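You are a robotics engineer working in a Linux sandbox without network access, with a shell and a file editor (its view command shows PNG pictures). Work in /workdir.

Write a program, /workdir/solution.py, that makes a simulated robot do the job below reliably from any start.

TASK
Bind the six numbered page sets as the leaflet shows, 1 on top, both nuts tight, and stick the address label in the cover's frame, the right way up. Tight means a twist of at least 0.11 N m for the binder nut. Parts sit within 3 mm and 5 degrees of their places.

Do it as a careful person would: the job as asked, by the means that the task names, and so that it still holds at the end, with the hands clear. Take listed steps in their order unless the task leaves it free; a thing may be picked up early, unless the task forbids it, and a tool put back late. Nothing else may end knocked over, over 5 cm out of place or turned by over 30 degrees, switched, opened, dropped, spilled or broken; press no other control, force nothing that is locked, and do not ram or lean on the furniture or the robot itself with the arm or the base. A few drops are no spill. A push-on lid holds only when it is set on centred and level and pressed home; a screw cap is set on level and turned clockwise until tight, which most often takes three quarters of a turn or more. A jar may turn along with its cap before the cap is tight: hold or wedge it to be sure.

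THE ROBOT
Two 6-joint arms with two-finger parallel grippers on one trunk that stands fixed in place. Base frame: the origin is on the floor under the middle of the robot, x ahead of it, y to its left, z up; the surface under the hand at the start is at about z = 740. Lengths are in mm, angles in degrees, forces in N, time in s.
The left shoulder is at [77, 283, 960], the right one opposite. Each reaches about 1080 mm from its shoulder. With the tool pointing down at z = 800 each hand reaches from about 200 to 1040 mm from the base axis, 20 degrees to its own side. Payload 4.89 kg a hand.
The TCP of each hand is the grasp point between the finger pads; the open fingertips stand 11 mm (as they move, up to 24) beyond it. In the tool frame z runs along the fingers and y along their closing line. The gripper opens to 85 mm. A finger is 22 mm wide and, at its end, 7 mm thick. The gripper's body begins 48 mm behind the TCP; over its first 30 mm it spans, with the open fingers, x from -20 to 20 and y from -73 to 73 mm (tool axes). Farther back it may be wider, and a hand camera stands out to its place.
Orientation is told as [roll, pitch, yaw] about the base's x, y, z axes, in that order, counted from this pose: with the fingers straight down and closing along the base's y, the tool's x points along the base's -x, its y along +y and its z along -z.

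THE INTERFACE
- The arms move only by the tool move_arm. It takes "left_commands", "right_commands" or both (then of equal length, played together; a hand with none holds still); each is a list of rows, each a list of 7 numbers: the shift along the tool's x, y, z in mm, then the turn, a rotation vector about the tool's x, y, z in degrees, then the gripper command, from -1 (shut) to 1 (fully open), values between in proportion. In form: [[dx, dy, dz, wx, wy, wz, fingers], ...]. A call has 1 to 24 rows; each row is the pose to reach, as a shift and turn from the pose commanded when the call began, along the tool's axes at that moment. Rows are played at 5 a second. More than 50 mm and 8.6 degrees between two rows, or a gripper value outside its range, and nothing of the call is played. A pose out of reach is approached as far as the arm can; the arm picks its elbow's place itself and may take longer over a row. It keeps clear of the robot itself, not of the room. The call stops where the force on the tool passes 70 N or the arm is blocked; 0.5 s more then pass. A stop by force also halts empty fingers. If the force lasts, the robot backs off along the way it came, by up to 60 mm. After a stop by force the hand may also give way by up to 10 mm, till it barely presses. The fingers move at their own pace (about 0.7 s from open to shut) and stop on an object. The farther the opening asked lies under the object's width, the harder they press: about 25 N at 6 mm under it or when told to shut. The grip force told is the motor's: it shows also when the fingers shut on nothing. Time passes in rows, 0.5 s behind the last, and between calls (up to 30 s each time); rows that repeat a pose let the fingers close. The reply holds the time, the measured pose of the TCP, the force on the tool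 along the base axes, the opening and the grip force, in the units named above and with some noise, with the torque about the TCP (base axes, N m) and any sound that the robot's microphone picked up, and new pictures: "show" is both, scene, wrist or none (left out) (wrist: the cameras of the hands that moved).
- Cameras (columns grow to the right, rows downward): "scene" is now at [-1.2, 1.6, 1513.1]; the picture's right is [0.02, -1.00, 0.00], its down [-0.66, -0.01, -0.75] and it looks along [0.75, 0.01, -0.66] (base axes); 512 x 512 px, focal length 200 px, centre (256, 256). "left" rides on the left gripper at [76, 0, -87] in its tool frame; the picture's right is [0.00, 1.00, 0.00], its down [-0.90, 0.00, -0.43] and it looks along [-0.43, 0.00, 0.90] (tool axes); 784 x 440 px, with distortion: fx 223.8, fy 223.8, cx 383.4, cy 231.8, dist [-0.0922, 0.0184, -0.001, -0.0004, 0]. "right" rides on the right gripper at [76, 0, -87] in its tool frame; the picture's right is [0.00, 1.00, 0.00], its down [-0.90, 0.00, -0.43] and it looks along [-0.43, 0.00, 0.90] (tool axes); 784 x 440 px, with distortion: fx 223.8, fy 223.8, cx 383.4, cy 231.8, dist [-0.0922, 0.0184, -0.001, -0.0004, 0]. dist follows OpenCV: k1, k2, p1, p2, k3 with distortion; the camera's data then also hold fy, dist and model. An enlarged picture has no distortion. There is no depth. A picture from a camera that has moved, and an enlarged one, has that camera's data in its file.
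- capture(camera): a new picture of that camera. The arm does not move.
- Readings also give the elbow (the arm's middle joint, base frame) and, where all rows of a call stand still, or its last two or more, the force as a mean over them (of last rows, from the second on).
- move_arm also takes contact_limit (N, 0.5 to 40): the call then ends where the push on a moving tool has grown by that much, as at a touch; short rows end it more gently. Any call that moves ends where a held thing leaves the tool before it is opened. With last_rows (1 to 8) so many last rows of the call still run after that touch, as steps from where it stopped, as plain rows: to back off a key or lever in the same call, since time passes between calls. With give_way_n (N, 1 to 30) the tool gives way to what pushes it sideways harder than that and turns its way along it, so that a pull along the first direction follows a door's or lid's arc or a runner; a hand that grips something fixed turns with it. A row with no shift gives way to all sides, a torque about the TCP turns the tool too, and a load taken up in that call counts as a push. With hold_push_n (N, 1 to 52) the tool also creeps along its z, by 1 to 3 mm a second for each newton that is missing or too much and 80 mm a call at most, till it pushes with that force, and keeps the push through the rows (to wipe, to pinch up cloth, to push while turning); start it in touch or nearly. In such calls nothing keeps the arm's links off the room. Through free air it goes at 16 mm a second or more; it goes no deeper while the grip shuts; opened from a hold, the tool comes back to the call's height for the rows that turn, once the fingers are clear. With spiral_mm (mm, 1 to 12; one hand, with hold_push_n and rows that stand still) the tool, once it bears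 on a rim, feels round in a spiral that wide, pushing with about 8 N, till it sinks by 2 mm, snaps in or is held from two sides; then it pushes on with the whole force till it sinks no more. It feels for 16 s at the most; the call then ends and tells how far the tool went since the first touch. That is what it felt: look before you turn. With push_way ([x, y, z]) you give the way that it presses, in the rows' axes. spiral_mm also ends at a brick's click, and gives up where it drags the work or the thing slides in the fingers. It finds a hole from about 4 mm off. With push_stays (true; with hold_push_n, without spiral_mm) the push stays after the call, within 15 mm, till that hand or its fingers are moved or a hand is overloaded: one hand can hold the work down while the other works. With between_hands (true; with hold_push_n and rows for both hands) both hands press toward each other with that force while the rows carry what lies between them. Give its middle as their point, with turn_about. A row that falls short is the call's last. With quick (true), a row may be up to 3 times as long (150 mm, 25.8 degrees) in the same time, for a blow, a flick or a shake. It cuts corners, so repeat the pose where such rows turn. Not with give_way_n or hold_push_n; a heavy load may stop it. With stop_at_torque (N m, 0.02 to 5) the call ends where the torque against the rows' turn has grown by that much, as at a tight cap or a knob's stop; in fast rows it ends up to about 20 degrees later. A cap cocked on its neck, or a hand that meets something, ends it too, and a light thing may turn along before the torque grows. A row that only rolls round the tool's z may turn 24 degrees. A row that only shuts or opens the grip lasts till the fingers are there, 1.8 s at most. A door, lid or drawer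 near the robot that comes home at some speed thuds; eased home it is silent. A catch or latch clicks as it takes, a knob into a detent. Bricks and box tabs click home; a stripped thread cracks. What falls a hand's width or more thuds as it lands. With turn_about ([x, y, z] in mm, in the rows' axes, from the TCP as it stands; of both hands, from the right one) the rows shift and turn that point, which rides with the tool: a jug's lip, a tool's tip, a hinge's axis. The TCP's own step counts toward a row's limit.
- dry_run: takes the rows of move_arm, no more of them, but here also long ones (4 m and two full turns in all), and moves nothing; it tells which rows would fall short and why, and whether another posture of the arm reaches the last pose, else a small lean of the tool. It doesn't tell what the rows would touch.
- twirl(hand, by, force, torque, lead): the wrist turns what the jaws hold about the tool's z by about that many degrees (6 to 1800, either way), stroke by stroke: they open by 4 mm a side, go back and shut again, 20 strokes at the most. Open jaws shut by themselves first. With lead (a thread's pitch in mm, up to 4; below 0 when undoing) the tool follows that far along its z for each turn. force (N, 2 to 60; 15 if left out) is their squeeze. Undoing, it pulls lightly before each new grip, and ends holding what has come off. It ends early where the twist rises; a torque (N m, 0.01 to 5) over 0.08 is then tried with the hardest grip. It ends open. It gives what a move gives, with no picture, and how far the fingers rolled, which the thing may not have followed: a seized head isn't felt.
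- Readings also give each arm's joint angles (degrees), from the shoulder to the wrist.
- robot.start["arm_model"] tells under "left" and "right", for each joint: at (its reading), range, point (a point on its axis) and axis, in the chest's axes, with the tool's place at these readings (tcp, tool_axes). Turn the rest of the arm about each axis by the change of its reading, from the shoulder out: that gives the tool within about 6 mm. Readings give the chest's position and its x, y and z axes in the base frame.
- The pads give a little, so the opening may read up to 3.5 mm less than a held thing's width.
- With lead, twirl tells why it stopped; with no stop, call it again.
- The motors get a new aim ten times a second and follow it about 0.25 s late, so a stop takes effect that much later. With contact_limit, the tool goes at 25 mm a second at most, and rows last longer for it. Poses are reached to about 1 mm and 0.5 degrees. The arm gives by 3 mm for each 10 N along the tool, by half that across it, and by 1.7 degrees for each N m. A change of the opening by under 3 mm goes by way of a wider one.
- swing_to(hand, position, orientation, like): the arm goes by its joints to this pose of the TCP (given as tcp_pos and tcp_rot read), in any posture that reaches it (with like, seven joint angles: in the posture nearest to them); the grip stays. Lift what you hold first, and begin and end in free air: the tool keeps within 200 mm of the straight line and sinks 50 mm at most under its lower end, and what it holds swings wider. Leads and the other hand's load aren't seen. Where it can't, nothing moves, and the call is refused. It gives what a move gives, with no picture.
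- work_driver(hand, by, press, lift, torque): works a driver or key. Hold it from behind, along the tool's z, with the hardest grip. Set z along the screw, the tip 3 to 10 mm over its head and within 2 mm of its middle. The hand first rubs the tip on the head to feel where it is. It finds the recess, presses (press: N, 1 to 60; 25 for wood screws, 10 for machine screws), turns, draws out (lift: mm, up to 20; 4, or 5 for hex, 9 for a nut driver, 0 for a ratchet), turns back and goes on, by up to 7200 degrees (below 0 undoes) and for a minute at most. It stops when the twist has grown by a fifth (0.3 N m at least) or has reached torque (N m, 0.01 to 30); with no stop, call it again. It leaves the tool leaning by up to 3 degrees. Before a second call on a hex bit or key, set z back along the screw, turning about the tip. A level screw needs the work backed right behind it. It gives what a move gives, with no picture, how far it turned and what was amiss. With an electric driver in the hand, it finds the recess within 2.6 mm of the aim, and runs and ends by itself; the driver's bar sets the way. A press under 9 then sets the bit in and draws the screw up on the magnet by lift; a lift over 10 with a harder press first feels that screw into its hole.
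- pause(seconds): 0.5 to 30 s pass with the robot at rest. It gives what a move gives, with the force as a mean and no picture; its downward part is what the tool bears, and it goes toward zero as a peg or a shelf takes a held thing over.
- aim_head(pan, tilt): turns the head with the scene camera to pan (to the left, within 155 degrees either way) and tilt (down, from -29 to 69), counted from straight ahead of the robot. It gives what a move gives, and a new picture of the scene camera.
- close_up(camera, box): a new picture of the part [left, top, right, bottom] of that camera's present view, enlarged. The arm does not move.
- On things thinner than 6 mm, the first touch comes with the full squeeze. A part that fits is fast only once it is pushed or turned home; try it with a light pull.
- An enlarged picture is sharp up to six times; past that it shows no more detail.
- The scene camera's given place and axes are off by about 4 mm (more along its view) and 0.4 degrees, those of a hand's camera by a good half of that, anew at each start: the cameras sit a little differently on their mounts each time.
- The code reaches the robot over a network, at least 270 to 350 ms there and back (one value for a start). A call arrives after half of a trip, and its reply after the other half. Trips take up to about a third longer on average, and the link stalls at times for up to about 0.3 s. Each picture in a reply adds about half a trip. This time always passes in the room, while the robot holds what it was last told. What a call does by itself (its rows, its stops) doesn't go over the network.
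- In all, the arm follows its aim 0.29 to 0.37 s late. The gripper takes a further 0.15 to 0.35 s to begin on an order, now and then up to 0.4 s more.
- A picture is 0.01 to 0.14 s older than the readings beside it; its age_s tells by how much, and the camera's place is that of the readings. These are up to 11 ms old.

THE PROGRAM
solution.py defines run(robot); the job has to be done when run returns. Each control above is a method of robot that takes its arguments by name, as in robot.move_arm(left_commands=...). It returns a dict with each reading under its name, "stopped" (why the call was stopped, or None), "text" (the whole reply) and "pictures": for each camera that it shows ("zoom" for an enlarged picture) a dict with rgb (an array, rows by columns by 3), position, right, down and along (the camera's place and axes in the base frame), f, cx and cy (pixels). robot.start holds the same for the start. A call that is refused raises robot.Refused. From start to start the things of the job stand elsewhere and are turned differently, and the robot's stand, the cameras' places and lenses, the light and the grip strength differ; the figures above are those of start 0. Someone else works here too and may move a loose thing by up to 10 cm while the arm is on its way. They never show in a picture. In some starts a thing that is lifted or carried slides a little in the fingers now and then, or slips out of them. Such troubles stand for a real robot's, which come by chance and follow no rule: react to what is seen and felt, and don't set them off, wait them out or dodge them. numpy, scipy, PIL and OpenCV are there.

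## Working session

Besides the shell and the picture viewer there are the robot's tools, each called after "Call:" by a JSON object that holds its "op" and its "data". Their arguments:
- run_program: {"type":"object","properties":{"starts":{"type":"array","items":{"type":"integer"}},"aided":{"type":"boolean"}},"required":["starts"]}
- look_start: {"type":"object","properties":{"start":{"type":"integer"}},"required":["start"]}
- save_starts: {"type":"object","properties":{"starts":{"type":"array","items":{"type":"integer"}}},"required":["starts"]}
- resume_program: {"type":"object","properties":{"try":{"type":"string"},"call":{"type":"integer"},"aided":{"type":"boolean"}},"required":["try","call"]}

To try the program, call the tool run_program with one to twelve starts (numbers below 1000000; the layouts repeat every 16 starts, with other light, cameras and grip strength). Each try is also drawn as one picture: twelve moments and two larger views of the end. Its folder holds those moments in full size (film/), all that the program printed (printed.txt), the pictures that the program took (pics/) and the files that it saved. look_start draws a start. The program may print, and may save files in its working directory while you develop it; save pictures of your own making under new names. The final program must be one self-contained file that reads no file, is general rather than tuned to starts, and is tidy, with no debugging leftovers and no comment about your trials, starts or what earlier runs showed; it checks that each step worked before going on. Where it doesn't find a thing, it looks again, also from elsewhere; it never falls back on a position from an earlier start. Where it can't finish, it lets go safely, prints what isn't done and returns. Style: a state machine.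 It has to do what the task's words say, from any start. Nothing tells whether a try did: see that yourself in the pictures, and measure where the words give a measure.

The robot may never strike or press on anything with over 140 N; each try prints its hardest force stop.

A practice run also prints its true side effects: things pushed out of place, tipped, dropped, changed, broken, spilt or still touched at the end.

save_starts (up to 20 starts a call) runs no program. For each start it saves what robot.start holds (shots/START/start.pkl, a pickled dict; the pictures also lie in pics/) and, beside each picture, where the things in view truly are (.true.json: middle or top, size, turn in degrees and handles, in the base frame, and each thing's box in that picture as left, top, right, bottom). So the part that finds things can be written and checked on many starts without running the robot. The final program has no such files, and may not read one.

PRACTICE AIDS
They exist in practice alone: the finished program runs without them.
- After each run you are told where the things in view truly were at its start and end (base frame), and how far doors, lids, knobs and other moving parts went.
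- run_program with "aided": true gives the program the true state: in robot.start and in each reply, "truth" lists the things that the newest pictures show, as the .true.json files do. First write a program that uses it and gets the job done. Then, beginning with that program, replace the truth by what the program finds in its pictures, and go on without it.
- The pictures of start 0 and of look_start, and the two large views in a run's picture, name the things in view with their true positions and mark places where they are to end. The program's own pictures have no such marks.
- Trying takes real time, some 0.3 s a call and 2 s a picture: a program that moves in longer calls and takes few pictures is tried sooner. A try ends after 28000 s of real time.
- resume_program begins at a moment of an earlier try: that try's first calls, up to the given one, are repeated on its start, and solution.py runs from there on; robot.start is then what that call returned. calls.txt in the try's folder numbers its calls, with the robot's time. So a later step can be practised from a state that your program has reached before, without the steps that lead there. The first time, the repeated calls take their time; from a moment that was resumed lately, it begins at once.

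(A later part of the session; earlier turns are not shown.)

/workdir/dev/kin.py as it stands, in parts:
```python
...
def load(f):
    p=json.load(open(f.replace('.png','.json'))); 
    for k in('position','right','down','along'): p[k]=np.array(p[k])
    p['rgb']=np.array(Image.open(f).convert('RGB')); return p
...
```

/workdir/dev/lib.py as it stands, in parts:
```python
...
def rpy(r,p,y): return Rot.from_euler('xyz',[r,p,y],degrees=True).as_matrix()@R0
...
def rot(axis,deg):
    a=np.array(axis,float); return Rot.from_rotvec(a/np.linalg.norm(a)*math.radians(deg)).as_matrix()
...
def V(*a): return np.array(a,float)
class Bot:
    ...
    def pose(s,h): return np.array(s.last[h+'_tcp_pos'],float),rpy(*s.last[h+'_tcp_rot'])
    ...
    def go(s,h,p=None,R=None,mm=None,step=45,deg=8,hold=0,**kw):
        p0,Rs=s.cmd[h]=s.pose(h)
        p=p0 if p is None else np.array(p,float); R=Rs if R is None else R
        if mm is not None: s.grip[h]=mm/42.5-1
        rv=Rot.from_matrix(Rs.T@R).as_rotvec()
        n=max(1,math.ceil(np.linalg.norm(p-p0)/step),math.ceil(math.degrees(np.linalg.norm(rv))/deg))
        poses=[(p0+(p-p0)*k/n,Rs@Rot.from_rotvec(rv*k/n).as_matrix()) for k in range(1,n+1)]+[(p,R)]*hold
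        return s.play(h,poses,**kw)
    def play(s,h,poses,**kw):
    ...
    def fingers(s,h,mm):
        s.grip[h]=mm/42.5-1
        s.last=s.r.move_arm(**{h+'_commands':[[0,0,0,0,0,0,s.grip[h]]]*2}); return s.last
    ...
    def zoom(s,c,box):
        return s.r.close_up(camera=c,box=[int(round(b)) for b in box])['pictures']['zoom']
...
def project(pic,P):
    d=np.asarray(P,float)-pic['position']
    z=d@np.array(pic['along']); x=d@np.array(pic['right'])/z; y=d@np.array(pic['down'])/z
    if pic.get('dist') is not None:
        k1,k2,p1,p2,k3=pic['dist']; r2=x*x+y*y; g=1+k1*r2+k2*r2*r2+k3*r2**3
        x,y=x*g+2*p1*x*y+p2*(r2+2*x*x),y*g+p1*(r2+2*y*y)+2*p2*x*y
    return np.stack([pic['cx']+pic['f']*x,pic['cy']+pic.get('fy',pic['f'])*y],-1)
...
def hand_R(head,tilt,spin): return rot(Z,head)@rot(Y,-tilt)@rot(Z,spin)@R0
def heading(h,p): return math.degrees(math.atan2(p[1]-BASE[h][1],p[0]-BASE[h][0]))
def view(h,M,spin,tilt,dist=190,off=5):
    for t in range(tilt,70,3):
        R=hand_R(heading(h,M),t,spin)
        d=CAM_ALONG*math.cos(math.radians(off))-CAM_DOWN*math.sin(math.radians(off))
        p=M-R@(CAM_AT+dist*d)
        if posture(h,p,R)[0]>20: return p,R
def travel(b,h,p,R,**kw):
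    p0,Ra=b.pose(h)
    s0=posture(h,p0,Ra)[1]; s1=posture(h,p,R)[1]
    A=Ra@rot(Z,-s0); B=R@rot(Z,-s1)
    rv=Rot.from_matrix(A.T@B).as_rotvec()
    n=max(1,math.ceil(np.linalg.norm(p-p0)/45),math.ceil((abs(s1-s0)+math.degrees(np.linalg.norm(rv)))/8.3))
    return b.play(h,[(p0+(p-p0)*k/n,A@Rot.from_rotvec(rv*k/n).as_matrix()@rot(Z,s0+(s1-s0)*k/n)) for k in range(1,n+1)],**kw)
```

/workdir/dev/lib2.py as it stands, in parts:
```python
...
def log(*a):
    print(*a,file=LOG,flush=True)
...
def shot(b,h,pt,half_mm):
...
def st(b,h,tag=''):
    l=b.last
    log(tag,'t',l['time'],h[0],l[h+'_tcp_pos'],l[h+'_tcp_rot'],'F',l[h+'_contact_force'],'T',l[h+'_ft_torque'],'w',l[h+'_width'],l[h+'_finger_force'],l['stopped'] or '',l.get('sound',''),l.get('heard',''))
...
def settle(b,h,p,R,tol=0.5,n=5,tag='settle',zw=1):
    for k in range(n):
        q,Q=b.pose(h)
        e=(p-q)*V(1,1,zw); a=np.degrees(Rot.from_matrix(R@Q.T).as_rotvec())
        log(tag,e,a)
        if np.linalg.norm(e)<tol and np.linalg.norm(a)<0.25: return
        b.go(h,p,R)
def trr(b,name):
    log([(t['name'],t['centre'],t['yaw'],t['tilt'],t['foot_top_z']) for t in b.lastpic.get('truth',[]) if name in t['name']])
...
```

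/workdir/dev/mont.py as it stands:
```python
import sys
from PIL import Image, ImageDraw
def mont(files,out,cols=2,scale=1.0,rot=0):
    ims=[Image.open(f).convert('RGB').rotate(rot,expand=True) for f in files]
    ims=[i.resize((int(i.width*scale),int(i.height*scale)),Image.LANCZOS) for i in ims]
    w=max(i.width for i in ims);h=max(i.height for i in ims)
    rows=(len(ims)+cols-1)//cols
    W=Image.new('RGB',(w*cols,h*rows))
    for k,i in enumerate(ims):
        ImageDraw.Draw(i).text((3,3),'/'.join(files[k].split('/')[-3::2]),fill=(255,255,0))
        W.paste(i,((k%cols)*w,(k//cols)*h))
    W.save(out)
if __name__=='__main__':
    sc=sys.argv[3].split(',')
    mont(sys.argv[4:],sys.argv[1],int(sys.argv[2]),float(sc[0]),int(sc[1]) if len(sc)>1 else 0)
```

```bash
cd /workdir; python3 dev/mont.py pics/m.png 2 1 runs/006_start3/pics/005_zoom.png runs/006_start1/pics/005_zoom.png runs/006_start10/pics/005_zoom.png runs/006_start6/pics/005_zoom.png; python3 -c "
import json
d=json.load(open('shots/0/pics/000_scene.true.json'))
for t in d['things']: print(t)
print(json.load(open('runs/006_start3/pics/005_zoom.json')))
" | cut -c1-400
```

```text
{'name': 'red page set', 'centre': [755.0, 290.0, 839.0], 'size': [210.0, 166.0, 2.0], 'yaw': -90.0, 'tilt': 92, 'foot_top_z': [756.0, 922.0], 'box': [178, 242, 224, 268]}
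{'name': 'orange page set', 'centre': [857.0, 290.0, 851.0], 'size': [210.0, 166.0, 2.0], 'yaw': -90.0, 'tilt': 92, 'foot_top_z': [768.0, 934.0], 'box': [184, 228, 226, 254]}
{'name': 'yellow page set', 'centre': [687.0, 290.0, 831.0], 'size': [210.0, 166.0, 2.0], 'yaw': -90.0, 'tilt': 92, 'foot_top_z': [748.0, 914.0], 'box': [174, 253, 222, 278]}
{'name': 'green page set', 'centre': [823.0, 290.0, 847.0], 'size': [210.0, 166.0, 2.0], 'yaw': -90.0, 'tilt': 92, 'foot_top_z': [764.0, 930.0], 'box': [182, 233, 226, 258]}
{'name': 'blue page set', 'centre': [721.0, 290.0, 835.0], 'size': [210.0, 166.0, 2.0], 'yaw': -90.0, 'tilt': 92, 'foot_top_z': [752.0, 918.0], 'box': [176, 247, 223, 273]}
{'name': 'purple page set', 'centre': [789.0, 290.0, 843.0], 'size': [210.0, 166.0, 2.0], 'yaw': -90.0, 'tilt': 92, 'foot_top_z': [760.0, 926.0], 'box': [180, 237, 225, 263]}
{'name': 'front cover', 'centre': [891.0, 290.0, 846.0], 'size': [214.0, 148.0, 2.0], 'yaw': -90.0, 'tilt': 92, 'foot_top_z': [772.0, 920.0], 'box': [185, 227, 227, 249]}
{'name': 'address label', 'centre': [882.0, -410.0, 815.0], 'size': [100.0, 68.0, 0.0], 'yaw': -88.0, 'tilt': 0, 'foot_top_z': [815.0, 816.0], 'box': [322, 241, 343, 249]}
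{'name': 'clamp bar', 'centre': [695.0, -38.0, 744.0], 'size': [150.0, 18.0, 9.0], 'yaw': -96.0, 'tilt': 0, 'foot_top_z': [740.0, 749.0], 'box': [251, 274, 281, 281]}
{'name': 'binder nut', 'centre': [956.0, -254.0, 746.0], 'size': [24.0, 24.0, 13.0], 'yaw': -116.0, 'tilt': 0, 'foot_top_z': [740.0, 753.0]}
{'name': 'binder nut', 'centre': [714.0, -234.0, 746.0], 'size': [24.0, 24.0, 13.0], 'yaw': 123.0, 'tilt': 0, 'foot_top_z': [740.0, 753.0]}
{'name': 'post binder', 'centre': [810.0, 0.0, 818.0], 'size': [214.0, 152.0, 36.0], 'yaw': -90.0, 'tilt': 0, 'foot_top_z': [800.0, 836.0], 'box': [238, 242, 280, 265]}
{'position': [-1.5, -0.0, 1512.4], 'right': [0.0002, -1.0, 0.0], 'down': [-0.6701, -0.0001, -0.7422], 'along': [0.7422, 0.0001, -0.6701], 'f': 524.9, 'cx': 256.0, 'cy': 300.7, 'age_s': 0.103}Traceback (most recent call last):
  File "/workdir/dev/mont.py", line 15, in <module>
    mont(sys.argv[4:],sys.argv[1],int(sys.argv[2]),float(sc[0]),int(sc[1]) if len(sc)>1 else 0)
    ~~~~^^^^^^^^^^^^^^^^^^^^^^^^^^^^^^^^^^^^^^^^^^^^^^^^^^^^^^^^^^^^^^^^^^^^^^^^^^^^^^^^^^^^^^^
  File "/workdir/dev/mont.py", line 4, in mont
    ims=[Image.open(f).convert('RGB').rotate(rot,expand=True) for f in files]
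         ~~~~~~~~~~^^^
    fp = builtins.open(filename, "rb")
FileNotFoundError: [Errno 2] No such file or directory: 'runs/006_start1/pics/005_zoom.png'
```

View /workdir/pics/m.png

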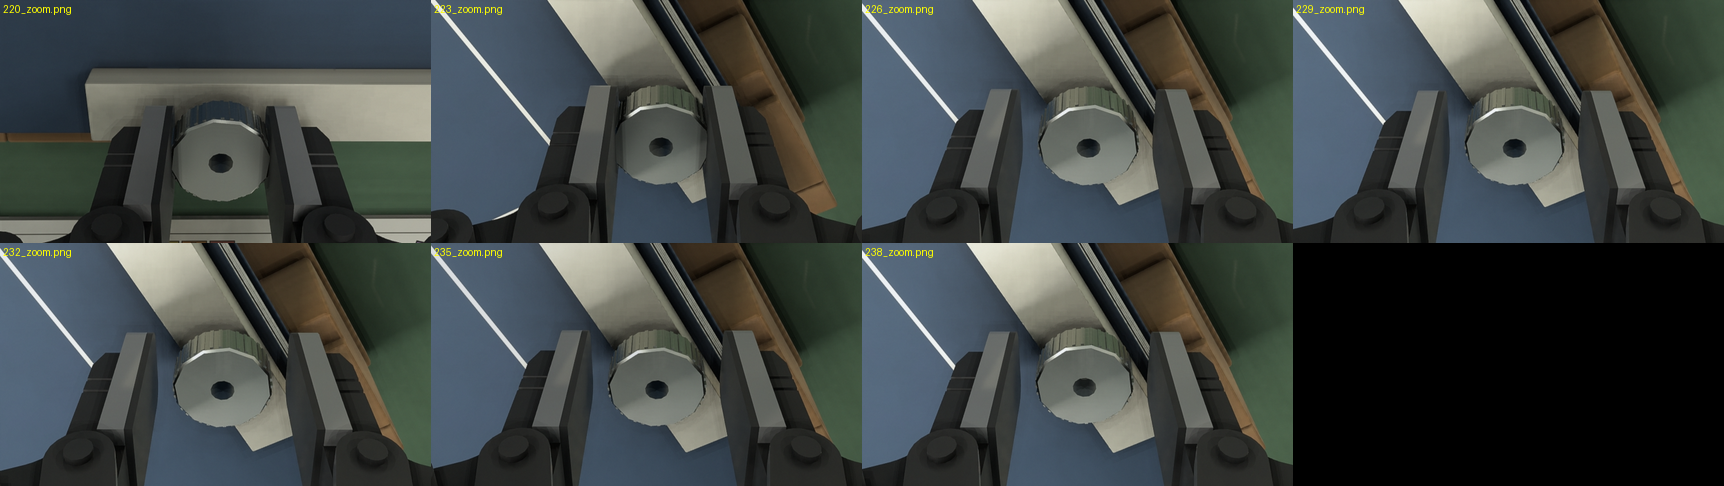

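```bash
cd /workdir; F=""; for s in 3 1 10 6; do F="$F $(ls runs/006_start$s/pics/*zoom.png | head -1)"; done; python3 dev/mont.py pics/m.png 2 1.6 $F
```

```text
(no output)
```

View /workdir/pics/m.png

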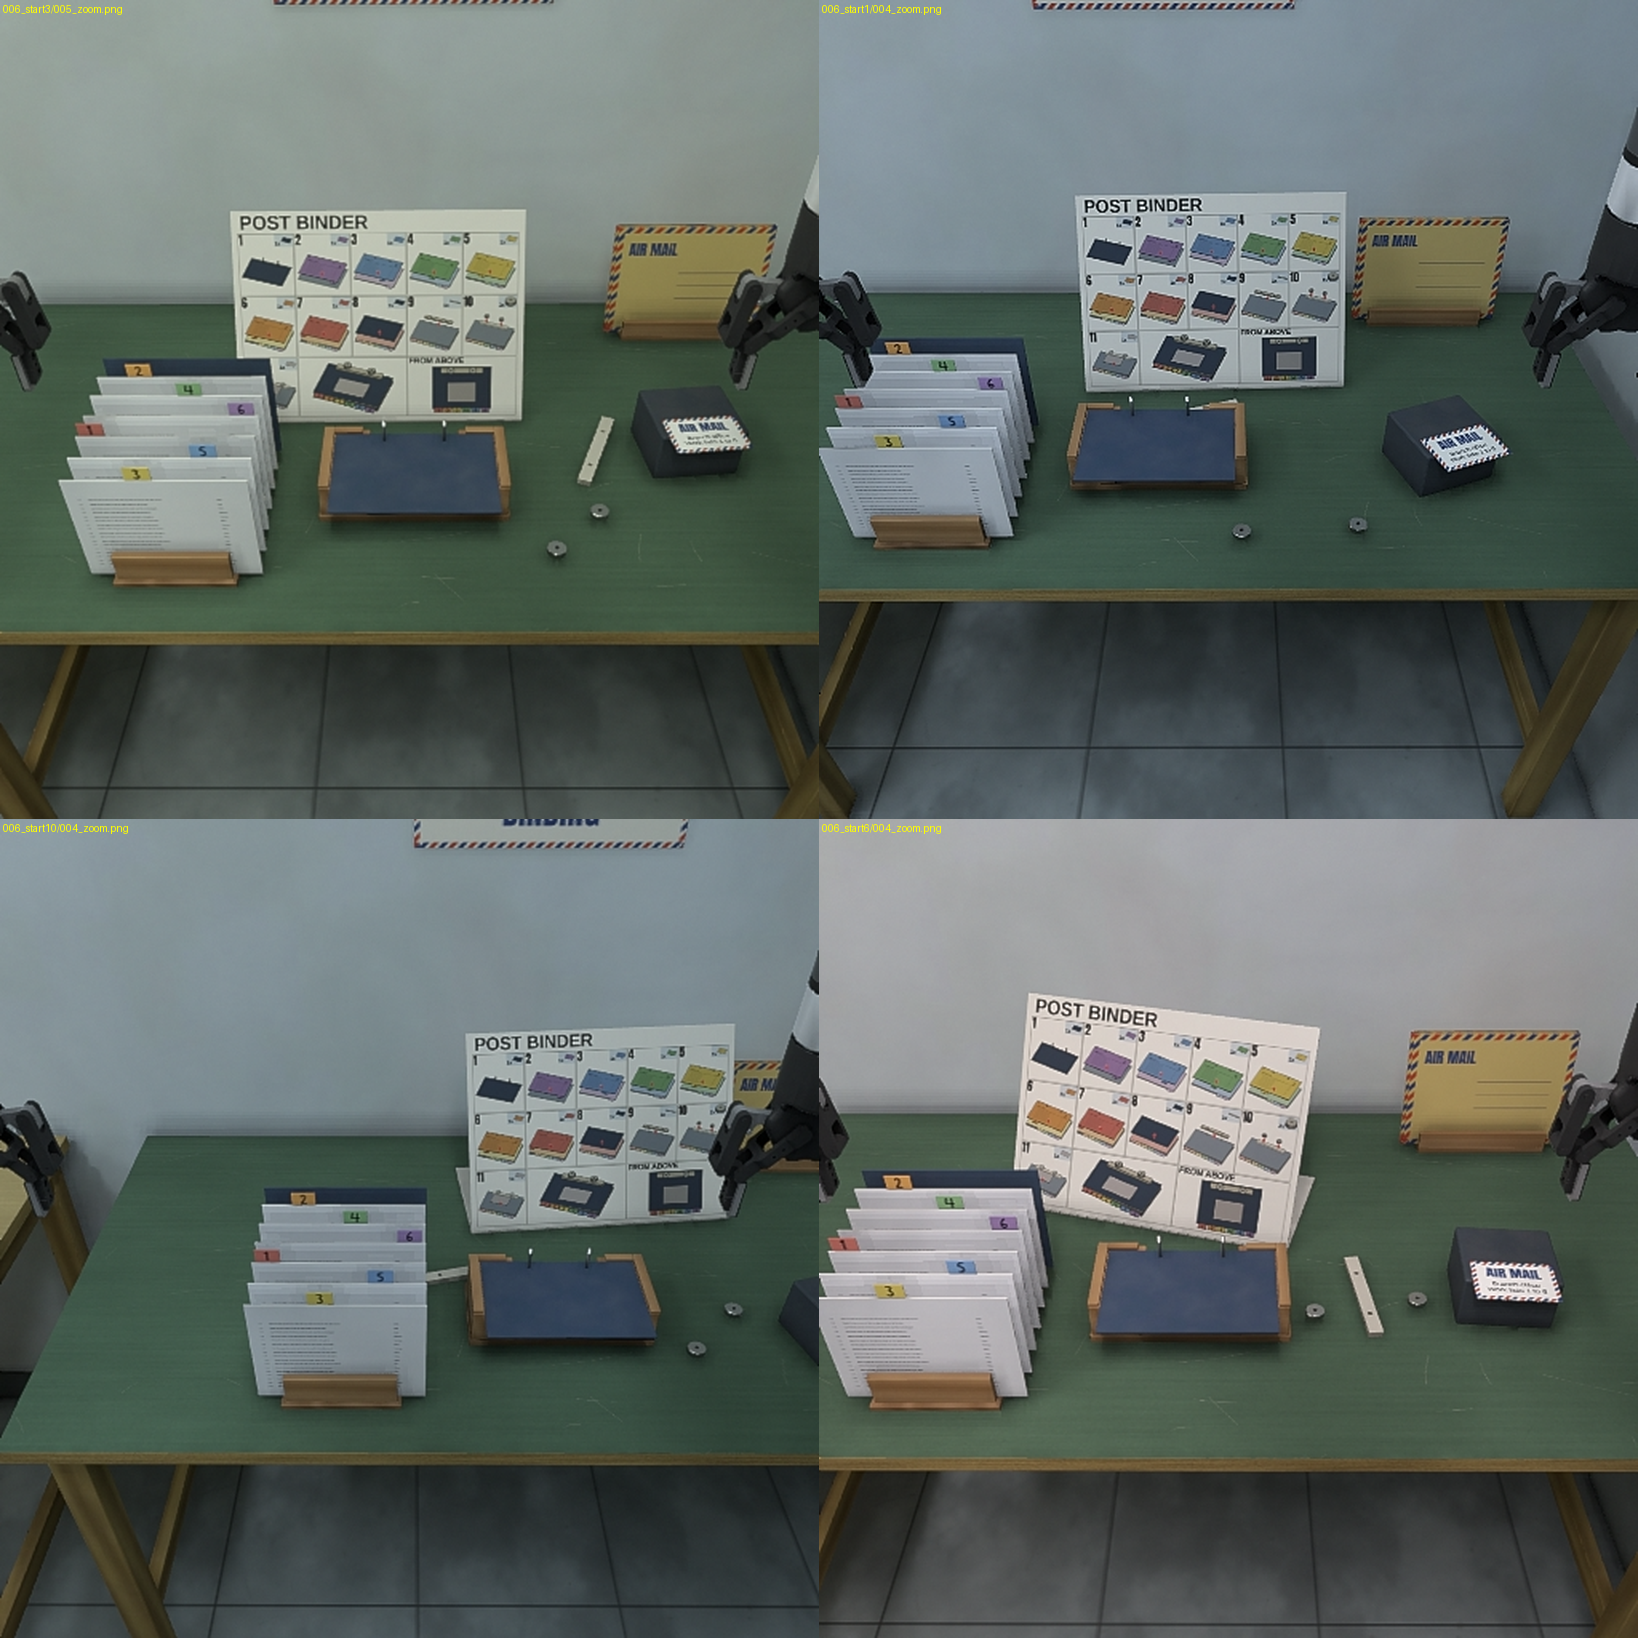

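```bash
cd /workdir; cat > dev/e18.py <<'E'
def run(robot):
    b=Bot(robot); h='right'; L='left'
    C=V(869,-389,815); yaw=6; off=-45; tilt=72
    u=rot(Z,yaw)@X; v=rot(Z,yaw)@Y
    H=C-11.3*u+V(0,0,0.3)+off*v
    F=V(794.7,0,819.3)
    def see(tag,hh=h,pic=True):
        st(b,hh,tag)
        if pic: shot(b,'left',F,62); trr(b,'address')
    RL=hand_R(heading(L,F),15,90)
    tipL=lambda a,c,z: F+V(a,c,z)-24*RL[:,2]
    b.grip[L]=-1
    travel(b,L,tipL(0,60,70),RL); see('frame',L)
    b.grip[h]=24/42.5-1
    R=hand_R(yaw,tilt,-90)
    G=H-30*R[:,2]
    b.go(h,b.pose(h)[0]+V(-60,-60,60))
    travel(b,h,G-70*u+V(0,0,100),R); b.go(h,G-45*u,R); settle(b,h,G-45*u,R,n=2); b.go(h,G,R,step=10); settle(b,h,G,R,n=3); see('at',pic=0)
    b.fingers(h,0)
    G,R=b.pose(h)
    for z in (3,6,12):
        b.go(h,G+Z*z,R,step=1.5); see('peel%d'%z,pic=0)
    b.go(h,G+Z*70,R,step=10)
    R=hand_R(0,tilt,-90)
    at=lambda z: F+V(-11.3,off,z)-30*R[:,2]
    b.go(h,at(70)-V(50,0,0),R); b.go(h,at(45),R); see('z45'); b.go(h,at(15),R,step=5); see('z15')
    b.go(h,at(9),R,step=5); settle(b,h,at(9),R,n=2); see('z9')
    b.go(L,tipL(0,20,14),RL); see('hover',L)
    b.go(L,tipL(0,20,-4),RL,contact_limit=3,step=3); see('touched',L,pic=0)
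    p,Q=b.pose(L)
    b.play(L,[(p,Q)]*6,hold_push_n=8,push_stays=True); see('pressed',L); st(b,h)
    b.fingers(h,5); see('open'); st(b,L)
    for k in (8,20,50):
        b.go(h,at(9)-k*R[:,2],R,step=3); see('back%d'%k); st(b,L)
    b.go(L,tipL(0,20,25),RL); see('lifted',L)
    b.go(h,at(60)-120*R[:,2],R)
    b.go(L,tipL(0,60,70),RL); see('end',L)
    b.go(L,tipL(0,30,10),RL); b.go(L,tipL(0,30,-4),RL,contact_limit=2,step=3); see('touched',L,pic=0)
    p,Q=b.pose(L)
    b.play(L,[(p,Q)]*3+[(p+V(0,-k,0),Q) for k in range(2,12,2)],hold_push_n=3); see('drag',L)
    b.go(L,tipL(0,60,70),RL); see('end',L)
E
cat dev/lib.py dev/lib2.py dev/e18.py > solution.py
```

```text
(no output)
```

Call:
{"op": "resume_program", "data": {"try": "007_start3", "call": 135, "aided": true}}

```text
start 3: the program ran to its end; ended at 304 s after 49 calls; force stops 0; side effects: none; picture: runs/023_start3/film.png
truly, at the start (base frame, mm): red page set middle [755.0, 290.0, 839.0], turned -90.0 degrees; orange page set middle [857.0, 290.0, 851.0], turned -90.0 degrees; yellow page set middle [687.0, 290.0, 831.0], turned -90.0 degrees; green page set middle [823.0, 290.0, 847.0], turned -90.0 degrees; blue page set middle [721.0, 290.0, 835.0], turned -90.0 degrees; purple page set middle [789.0, 290.0, 843.0], turned -90.0 degrees; front cover middle [891.0, 290.0, 846.0], turned -90.0 degrees; address label middle [869.0, -389.0, 815.0], turned -84.0 degrees; clamp bar middle [921.0, -261.0, 744.0], turned -22.0 degrees; binder nut middle [721.0, -178.0, 746.0], turned 172.0 degrees; binder nut middle [788.0, -243.0, 746.0], turned 129.0 degrees; post binder middle [810.0, 0.0, 818.0], turned -90.0 degrees
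truly, at the end (base frame, mm): red page set middle [802.0, 0.0, 816.0], turned -90.0 degrees; orange page set middle [802.0, -2.0, 814.0], turned -90.0 degrees; yellow page set middle [802.0, 0.0, 811.0], turned -90.0 degrees; green page set middle [802.0, 0.0, 809.0], turned -90.0 degrees; blue page set middle [802.0, -1.0, 807.0], turned -90.0 degrees; purple page set middle [802.0, -1.0, 804.0], turned -90.0 degrees; front cover middle [811.0, -2.0, 818.0], turned -90.0 degrees; address label middle [795.0, -2.0, 820.0], turned -92.0 degrees; clamp bar middle [921.0, -261.0, 744.0], turned -22.0 degrees; binder nut middle [721.0, -178.0, 746.0], turned 172.0 degrees; binder nut middle [788.0, -243.0, 746.0], turned 129.0 degrees; post binder middle [810.0, -1.0, 818.0], turned -90.0 degrees; leaflet middle [1085.0, 50.0, 873.0], turned -90.0 degrees
STOP stopped in row 6 (left hand): the force on the tool changed by as much as was asked; the commanded pose now lies on the row's line, as far along as the tool got
STOP stopped in row 6 (left hand): the force on the tool changed by as much as was asked; the commanded pose now lies on the row's line, as far along as the tool got
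```

```bash
cd /workdir; cut -c1-200 runs/023_start3/log.txt; python3 dev/mont.py pics/m.png 3 0.75 $(ls runs/023_start3/pics/*zoom.png | sed -n '1,7p;9,10p;12,14p')
```

```text
frame t 235.7 l [784.3, 62.0, 913.3] [-15.9, 0.4, 58.9] F [-7.7, 4.0, 2.8] T [-0.51, -0.57, -0.73] w 0.0 17.9   
[('address label', [869.0, -389.0, 815.0], -84.0, 0, [815.0, 816.0])]
settle [ 0.74 -0.02 -0.13] [ 0.19  0.12 -0.  ]
settle [ 0.04 -0.32  0.17] [ 0.08  0.21 -0.  ]
settle [-1.01  1.38 -0.03] [-0.37 -0.34 -0.  ]
settle [0.29 0.28 0.07] [ 0.18  0.22 -0.  ]
settle [ 0.59 -0.92  0.27] [ 0.18  0.22 -0.  ]
at t 250.6 r [834.6, -438.2, 824.7] [71.6, 0.4, -84.0] F [-0.6, 0.0, 0.5] T [0.02, 0.04, 0.02] w 24.3 0.1   
peel3 t 253.6 r [834.7, -438.2, 825.6] [71.0, 0.1, -84.1] F [0.0, 0.8, -7.7] T [-0.25, 0.22, -0.03] w 0.8 15.1   
peel6 t 256.3 r [834.6, -437.1, 831.9] [72.1, 0.4, -84.0] F [-0.4, 0.8, 0.3] T [0.04, -0.03, 0.02] w 0.2 14.6   
peel12 t 258.9 r [834.6, -438.3, 837.9] [71.6, 0.5, -83.5] F [-0.8, -0.2, 0.4] T [-0.03, 0.02, 0.0] w 0.2 15.1   
z45 t 265.3 r [756.4, -45.3, 874.0] [72.2, -0.1, -89.8] F [0.8, 0.0, 0.1] T [-0.03, 0.01, 0.0] w 0.2 14.8   
[('address label', [793.0, -1.0, 853.0], -86.0, 27, [832.0, 874.0])]
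z15 t 268.1 r [754.4, -45.6, 844.0] [72.2, -0.1, -89.8] F [0.1, 0.2, 0.1] T [-0.01, -0.01, 0.02] w 0.2 14.3   
[('address label', [794.0, 0.0, 831.0], -90.0, 18, [819.0, 842.0])]
settle [ 0.57  0.4  -0.63] [ 0.1 -0.3  0.3]
settle [ 0.67 -0.5   0.67] [-0.4  0.1 -0.2]
z9 t 272.2 r [755.3, -45.5, 837.9] [72.0, -0.2, -89.9] F [-0.1, 0.0, -0.1] T [0.02, 0.01, 0.03] w 0.2 14.8   
[('address label', [796.0, 0.0, 828.0], -91.0, 12, [819.0, 836.0])]
hover t 274.2 l [790.4, 23.1, 856.0] [-15.0, -0.1, 60.2] F [-0.3, 0.1, 0.6] T [-0.02, 0.01, -0.01] w 0.0 17.9   
[('address label', [796.0, 0.0, 828.0], -91.0, 11, [819.0, 836.0])]
touched t 277.0 l [790.0, 24.2, 843.9] [-15.0, 0.0, 60.3] F [-0.2, -0.1, 0.8] T [-0.01, 0.0, 0.01] w 0.0 18.1 stopped in row 6 (left hand): the force on the tool changed by as much as was asked; the c
pressed t 279.1 l [790.6, 23.8, 843.7] [-15.2, 0.1, 60.2] F [-1.3, 1.5, 7.9] T [-0.07, 0.08, 0.0] w 0.0 17.7   
[('address label', [796.0, -1.0, 828.0], -92.0, 15, [819.0, 836.0])]
 t 279.1 r [755.5, -45.6, 837.6] [72.0, -0.2, -90.0] F [0.7, -0.8, -0.4] T [0.0, 0.02, -0.03] w 0.2 13.8   
open t 281.5 r [755.5, -45.6, 838.1] [72.0, -0.3, -89.9] F [0.5, 0.2, 3.2] T [-0.03, -0.03, -0.04] w 4.6 0.3   
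[('address label', [796.0, -1.0, 829.0], -92.0, 3, [819.0, 839.0])]
 t 281.5 l [790.7, 23.7, 843.3] [-15.2, 0.0, 60.2] F [-2.0, 0.3, 7.3] T [-0.01, 0.05, -0.04] w 0.0 17.2   
back8 t 283.6 r [747.4, -44.8, 840.2] [72.1, 0.2, -90.0] F [0.8, 0.1, 0.1] T [-0.01, 0.01, -0.01] w 4.6 0.0   
[('address label', [796.0, -1.0, 829.0], -92.0, 3, [819.0, 838.0])]
 t 283.6 l [790.4, 23.5, 843.2] [-15.2, 0.0, 60.2] F [-2.4, 1.0, 6.5] T [-0.02, 0.08, -0.05] w 0.0 17.7   
back20 t 286.0 r [735.9, -44.8, 842.4] [72.1, 0.2, -90.0] F [-1.3, 0.4, -0.2] T [0.0, -0.02, -0.01] w 4.6 0.0   
[('address label', [795.0, -2.0, 820.0], -92.0, 3, [819.0, 822.0])]
 t 286.0 l [790.5, 23.4, 843.3] [-15.2, 0.0, 60.2] F [-1.0, 0.3, 7.7] T [-0.01, 0.03, 0.0] w 0.0 17.9   
back50 t 289.6 r [707.6, -44.4, 853.8] [72.1, -0.3, -90.0] F [0.2, 0.4, -1.2] T [0.01, 0.01, -0.01] w 4.6 0.2   
[('address label', [795.0, -2.0, 820.0], -92.0, 3, [819.0, 822.0])]
 t 289.6 l [790.6, 23.3, 843.3] [-15.2, 0.0, 60.2] F [-1.8, 1.4, 7.7] T [-0.01, 0.02, -0.02] w 0.0 18.0   
lifted t 291.3 l [790.5, 22.5, 861.9] [-15.0, 0.0, 60.3] F [0.0, -0.5, -0.2] T [0.0, -0.01, -0.01] w 0.0 17.6   
[('address label', [795.0, -2.0, 820.0], -92.0, 0, [819.0, 820.0])]
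end t 294.6 l [788.7, 63.4, 913.2] [-15.1, 0.0, 60.3] F [0.6, 0.4, -0.3] T [-0.06, -0.02, 0.0] w 0.0 18.2   
[('address label', [795.0, -2.0, 820.0], -92.0, 0, [819.0, 820.0])]
touched t 298.5 l [790.2, 34.7, 843.9] [-14.8, 0.0, 60.2] F [-0.1, 0.4, 1.1] T [0.01, 0.01, 0.01] w 0.0 17.6 stopped in row 6 (left hand): the force on the tool changed by as much as was asked; the co
drag t 301.1 l [790.5, 25.4, 843.5] [-14.8, 0.0, 60.2] F [0.2, 0.9, 3.0] T [0.03, 0.0, -0.02] w 0.0 17.3   
[('address label', [795.0, -2.0, 819.0], -92.0, 0, [819.0, 820.0])]
end t 302.9 l [788.9, 61.7, 912.2] [-15.0, 0.1, 60.3] F [-0.7, -0.5, 0.0] T [0.02, 0.0, 0.03] w 0.0 18.0   
[('address label', [795.0, -2.0, 820.0], -92.0, 0, [819.0, 820.0])]
```

View /workdir/pics/m.png

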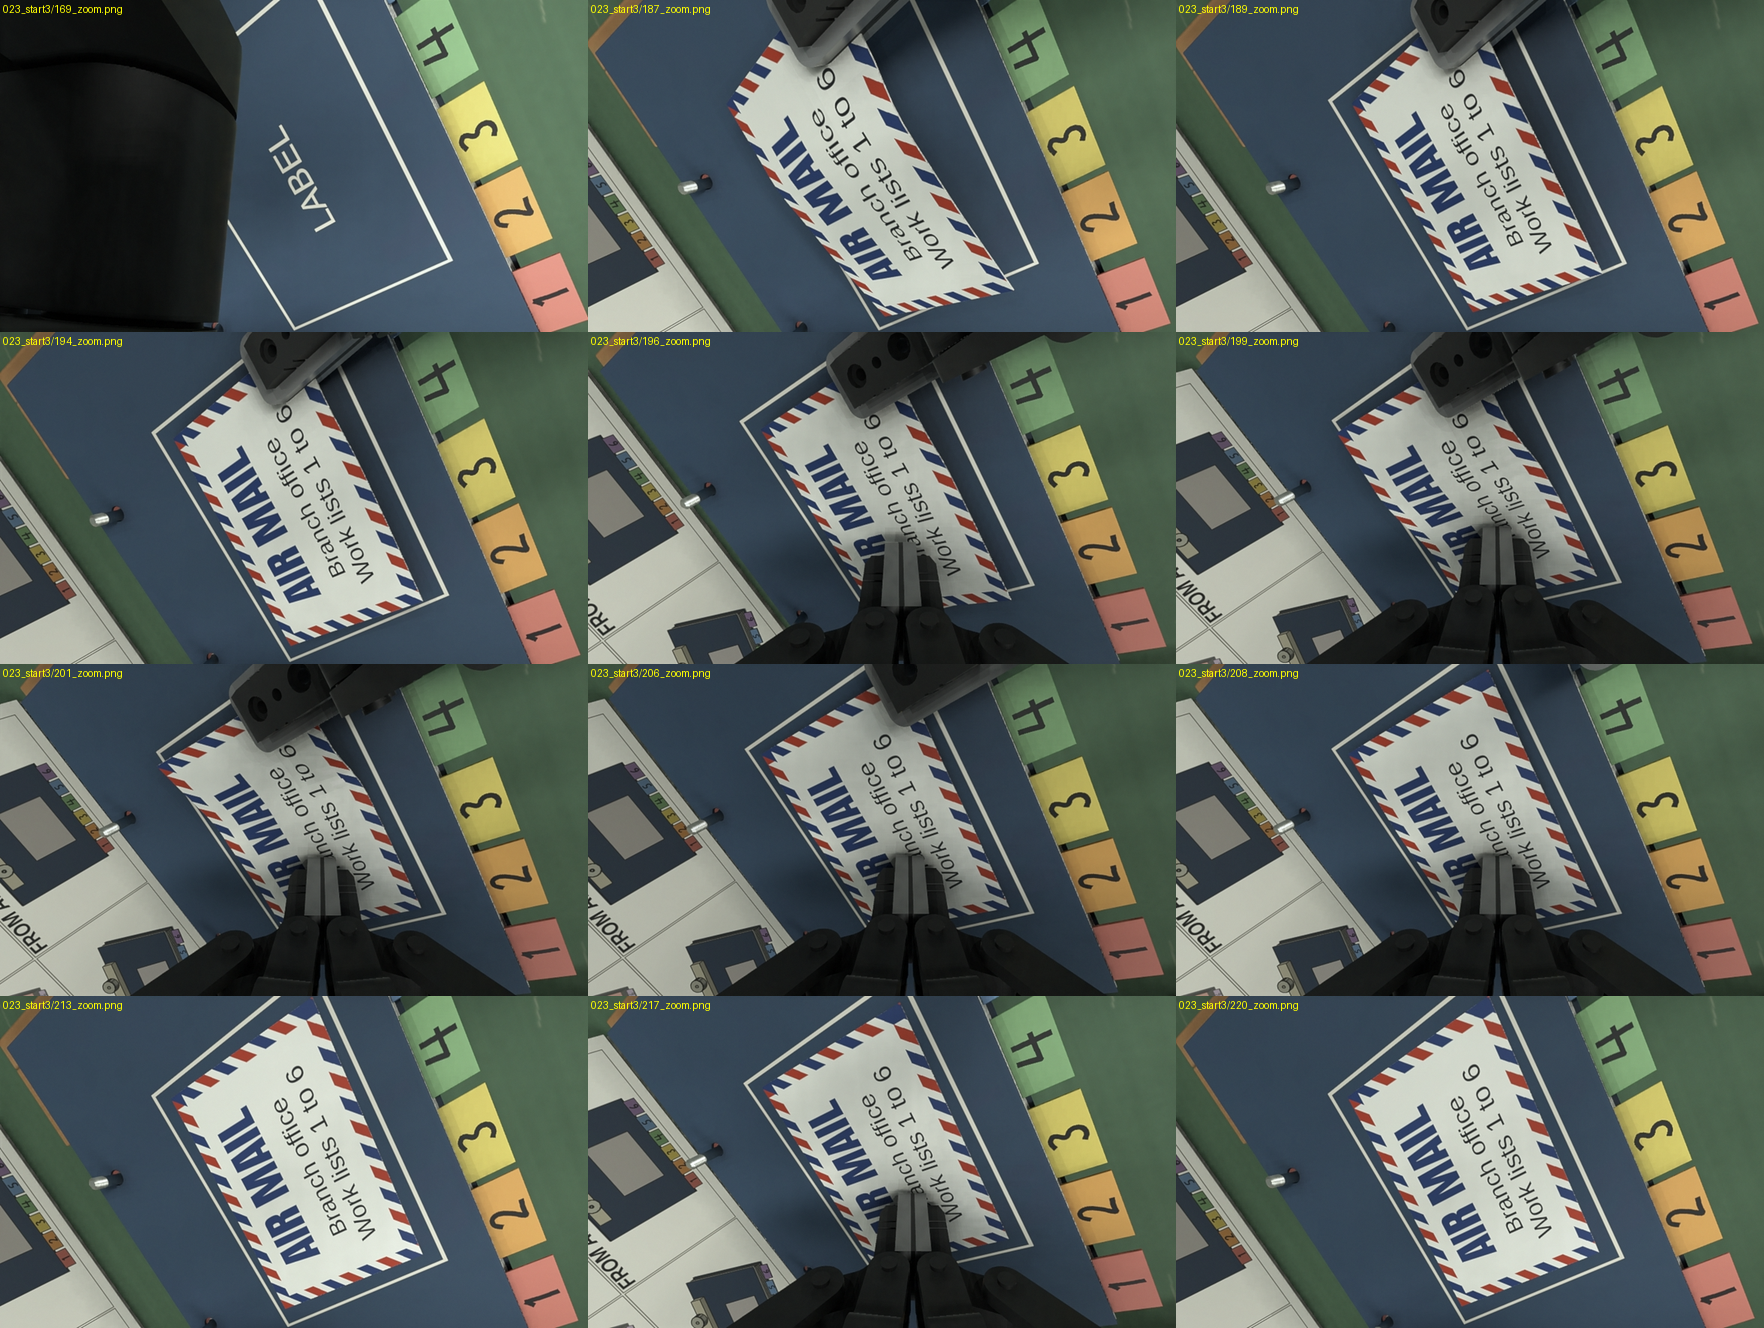

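```bash
cd /workdir; python3 -c "
import pickle,numpy as np
for s in range(16):
    d=pickle.load(open(f'shots/{s}/start.pkl','rb'))
    print(s,d['left_tcp_pos'],d['left_tcp_rot'],d['right_tcp_pos'],d['right_tcp_rot'],d['head pan, tilt'],d['chest position'],{k:(round(v['f']),v['rgb'].shape[:2]) for k,v in d['pictures'].items()})
print(d['arm_model']['right']); print(d.keys())
"
cat > dev/e19.py <<'E'
def run(robot):
    b=Bot(robot)
    b.go('left',[600,420,1230],rpy(0,0,0))
    b.go('right',[600,-400,1230],rpy(0,0,0))
    r=robot.aim_head(pan=0,tilt=42)
    pic=r['pictures']['scene']
    for y in (350,-50,-450):
        u,v=project(pic,V(850,y,780)); b.zoom('scene',[u-60,v-60,u+60,v+60])
    T=robot.start['truth']
    c=[t for t in T if 'yellow' in t['name']][0]['centre']
    M=V(c[0]+123+62,c[1]-290,834.3)
    K=V(c[0]+102,c[1],915)
    travel(b,'left',V(K[0]-170,K[1],1080),hand_R(0,10,0)); shot(b,'left',K,130)
    travel(b,'left',V(K[0]-100,K[1],1080),hand_R(0,20,90)); shot(b,'left',K,130)
    b.go('left',[600,420,1230])
    for k,(y) in enumerate((-350,-50)):
        p,R=view('right',V(830,M[1]+y,745),-90,10,dist=420); travel(b,'right',p,R); shot(b,'right',V(830,M[1]+y,745),260)
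    p,R=view('right',V(M[0]+110,M[1],745),170,20,dist=400); travel(b,'right',p,R); shot(b,'right',V(M[0]+110,M[1],745),260)
    log([(t['name'],t['centre'],t['yaw'],t['size']) for t in b.lastpic['truth']])
    u,v=project(pic,p-70*R[:,2]); b.zoom('scene',[u-43,v-43,u+43,v+43])
E
cat dev/lib.py dev/lib2.py dev/e19.py > solution.py
```

```text
0 [618.3, 353.8, 1124.8] [0.0, 0.0, 0.0] [631.5, -130.1, 1038.0] [0.0, 0.0, 0.0] [1.1, 41.6] [-0.0, -0.0, 960.1] {'scene': (200, (512, 512)), 'right': (224, (440, 784)), 'left': (224, (440, 784))}
1 [587.3, 390.6, 1077.9] [0.0, 0.0, 0.0] [549.6, -111.8, 1106.6] [0.0, 0.0, 0.0] [3.8, 49.2] [-0.0, 0.1, 960.1] {'scene': (208, (512, 512)), 'right': (224, (440, 784)), 'left': (224, (440, 784))}
2 [594.3, 481.2, 1101.1] [0.0, 0.0, 0.0] [545.1, -130.2, 1081.6] [0.1, 0.0, -0.1] [2.7, 35.4] [0.0, -0.0, 959.9] {'scene': (223, (512, 512)), 'right': (224, (440, 784)), 'left': (224, (440, 784))}
3 [374.1, 651.8, 1040.0] [0.0, 0.0, 0.0] [589.4, -185.9, 1132.3] [0.0, 0.0, 0.0] [3.6, 38.3] [0.0, 0.0, 960.3] {'scene': (217, (512, 512)), 'right': (224, (440, 784)), 'left': (224, (440, 784))}
4 [538.6, 373.2, 1052.9] [0.0, 0.0, 0.0] [583.0, -225.2, 1072.4] [0.0, 0.0, 0.0] [0.6, 37.9] [-0.0, -0.0, 960.0] {'scene': (206, (512, 512)), 'right': (224, (440, 784)), 'left': (224, (440, 784))}
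5 [544.5, 378.9, 1068.6] [0.0, 0.0, 0.0] [545.4, -129.2, 1101.2] [0.1, -0.1, -0.1] [-3.0, 46.7] [0.1, 0.2, 959.9] {'scene': (214, (512, 512)), 'right': (224, (440, 784)), 'left': (224, (440, 784))}
6 [603.9, 422.0, 1040.6] [0.0, 0.0, 0.0] [631.8, -198.5, 1091.9] [0.0, 0.0, 0.0] [5.6, 47.9] [0.2, 0.1, 960.1] {'scene': (229, (512, 512)), 'right': (224, (440, 784)), 'left': (224, (440, 784))}
7 [527.6, 444.9, 1066.6] [0.0, 0.0, 0.0] [559.7, -27.6, 1060.6] [0.1, 0.0, -0.1] [2.7, 42.7] [-0.1, -0.1, 960.0] {'scene': (234, (512, 512)), 'right': (224, (440, 784)), 'left': (224, (440, 784))}
8 [605.0, 430.7, 1126.4] [0.0, 0.0, 0.0] [547.2, -121.1, 1120.7] [0.0, 0.0, 0.0] [10.1, 45.3] [0.3, -0.1, 959.8] {'scene': (217, (512, 512)), 'right': (224, (440, 784)), 'left': (224, (440, 784))}
9 [555.8, 351.4, 1122.2] [0.0, 0.0, 0.0] [580.2, -134.8, 1085.0] [0.0, 0.0, 0.0] [-3.0, 36.0] [0.2, -0.2, 960.1] {'scene': (214, (512, 512)), 'right': (224, (440, 784)), 'left': (224, (440, 784))}
10 [613.1, 284.0, 1067.5] [0.0, 0.0, 0.0] [507.4, -238.2, 1087.4] [0.0, 0.0, -0.1] [-14.8, 47.4] [0.1, -0.0, 960.2] {'scene': (210, (512, 512)), 'right': (224, (440, 784)), 'left': (224, (440, 784))}
11 [599.0, 330.2, 1032.5] [0.0, 0.0, 0.0] [538.3, -155.8, 1078.9] [0.0, 0.0, 0.0] [-0.3, 49.4] [0.1, -0.1, 960.1] {'scene': (251, (512, 512)), 'right': (224, (440, 784)), 'left': (224, (440, 784))}
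12 [543.0, 355.8, 1037.2] [0.0, 0.0, 0.0] [554.5, -79.9, 1103.5] [0.1, -0.1, -0.1] [-2.1, 34.8] [-0.0, 0.1, 960.1] {'scene': (197, (512, 512)), 'right': (224, (440, 784)), 'left': (224, (440, 784))}
13 [694.0, 342.6, 1040.9] [0.0, 0.0, 0.0] [527.7, -188.6, 1040.9] [0.0, 0.0, -0.1] [-1.4, 43.0] [-0.1, -0.1, 959.9] {'scene': (218, (512, 512)), 'right': (224, (440, 784)), 'left': (224, (440, 784))}
14 [519.7, 210.1, 1081.4] [0.0, 0.0, 0.0] [524.1, -198.4, 1079.5] [0.1, 0.0, 0.0] [-9.3, 34.3] [0.0, 0.0, 960.1] {'scene': (191, (512, 512)), 'right': (224, (440, 784)), 'left': (224, (440, 784))}
15 [577.0, 159.7, 1084.2] [0.0, 0.0, 0.0] [530.2, -309.7, 1054.4] [0.0, 0.0, 0.0] [-11.7, 49.9] [0.0, 0.0, 960.1] {'scene': (213, (512, 512)), 'right': (224, (440, 784)), 'left': (224, (440, 784))}
{'at': [-2.88, -2.41, 0.0, 105.42, 103.01, 90.0, -2.88], 'range': [[-170.0, 170.0], [-95.0, 112.0], [0.0, 0.0], [2.0, 164.0], [-66.0, 273.0], [-170.0, 170.0], [-175.0, 175.0]], 'point': [[60.0, -420.0, 0.0], [66.9, -282.2, 0.0], [66.9, -282.2, 0.0], [42.5, -412.1, 424.6], [423.9, -431.3, 336.4], [430.3, -304.5, 336.4], [530.2, -309.5, 236.4]], 'axis': [[0.0, 0.0, 1.0], [0.0503, 0.9987, 0.0], [0.0, 0.0, 0.0], [0.0503, 0.9987, 0.0], [-0.0503, -0.9987, 0.0], [-0.9987, 0.0503, 0.0], [0.0, 0.0, -1.0]], 'slides': [False, False, False, False, False, False, False], 'tcp': [530.2, -309.5, 94.4], 'tool_axes': [[-1.0, 0.0, 0.0], [0.0, 1.0, 0.0], [0.0, 0.0, -1.0]]}
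dict_keys(['stopped', 'text', 'time', 'left_tcp_pos', 'left_tcp_rot', 'left_contact_force', 'left_ft_torque', 'left_width', 'left_finger_force', 'left_joint angles', 'left_elbow', 'right_tcp_pos', 'right_tcp_rot', 'right_contact_force', 'right_ft_torque', 'right_width', 'right_finger_force', 'right_joint angles', 'right_elbow', 'chest position', 'chest axes', 'head pan, tilt', 'pictures', 'arm_model'])
```

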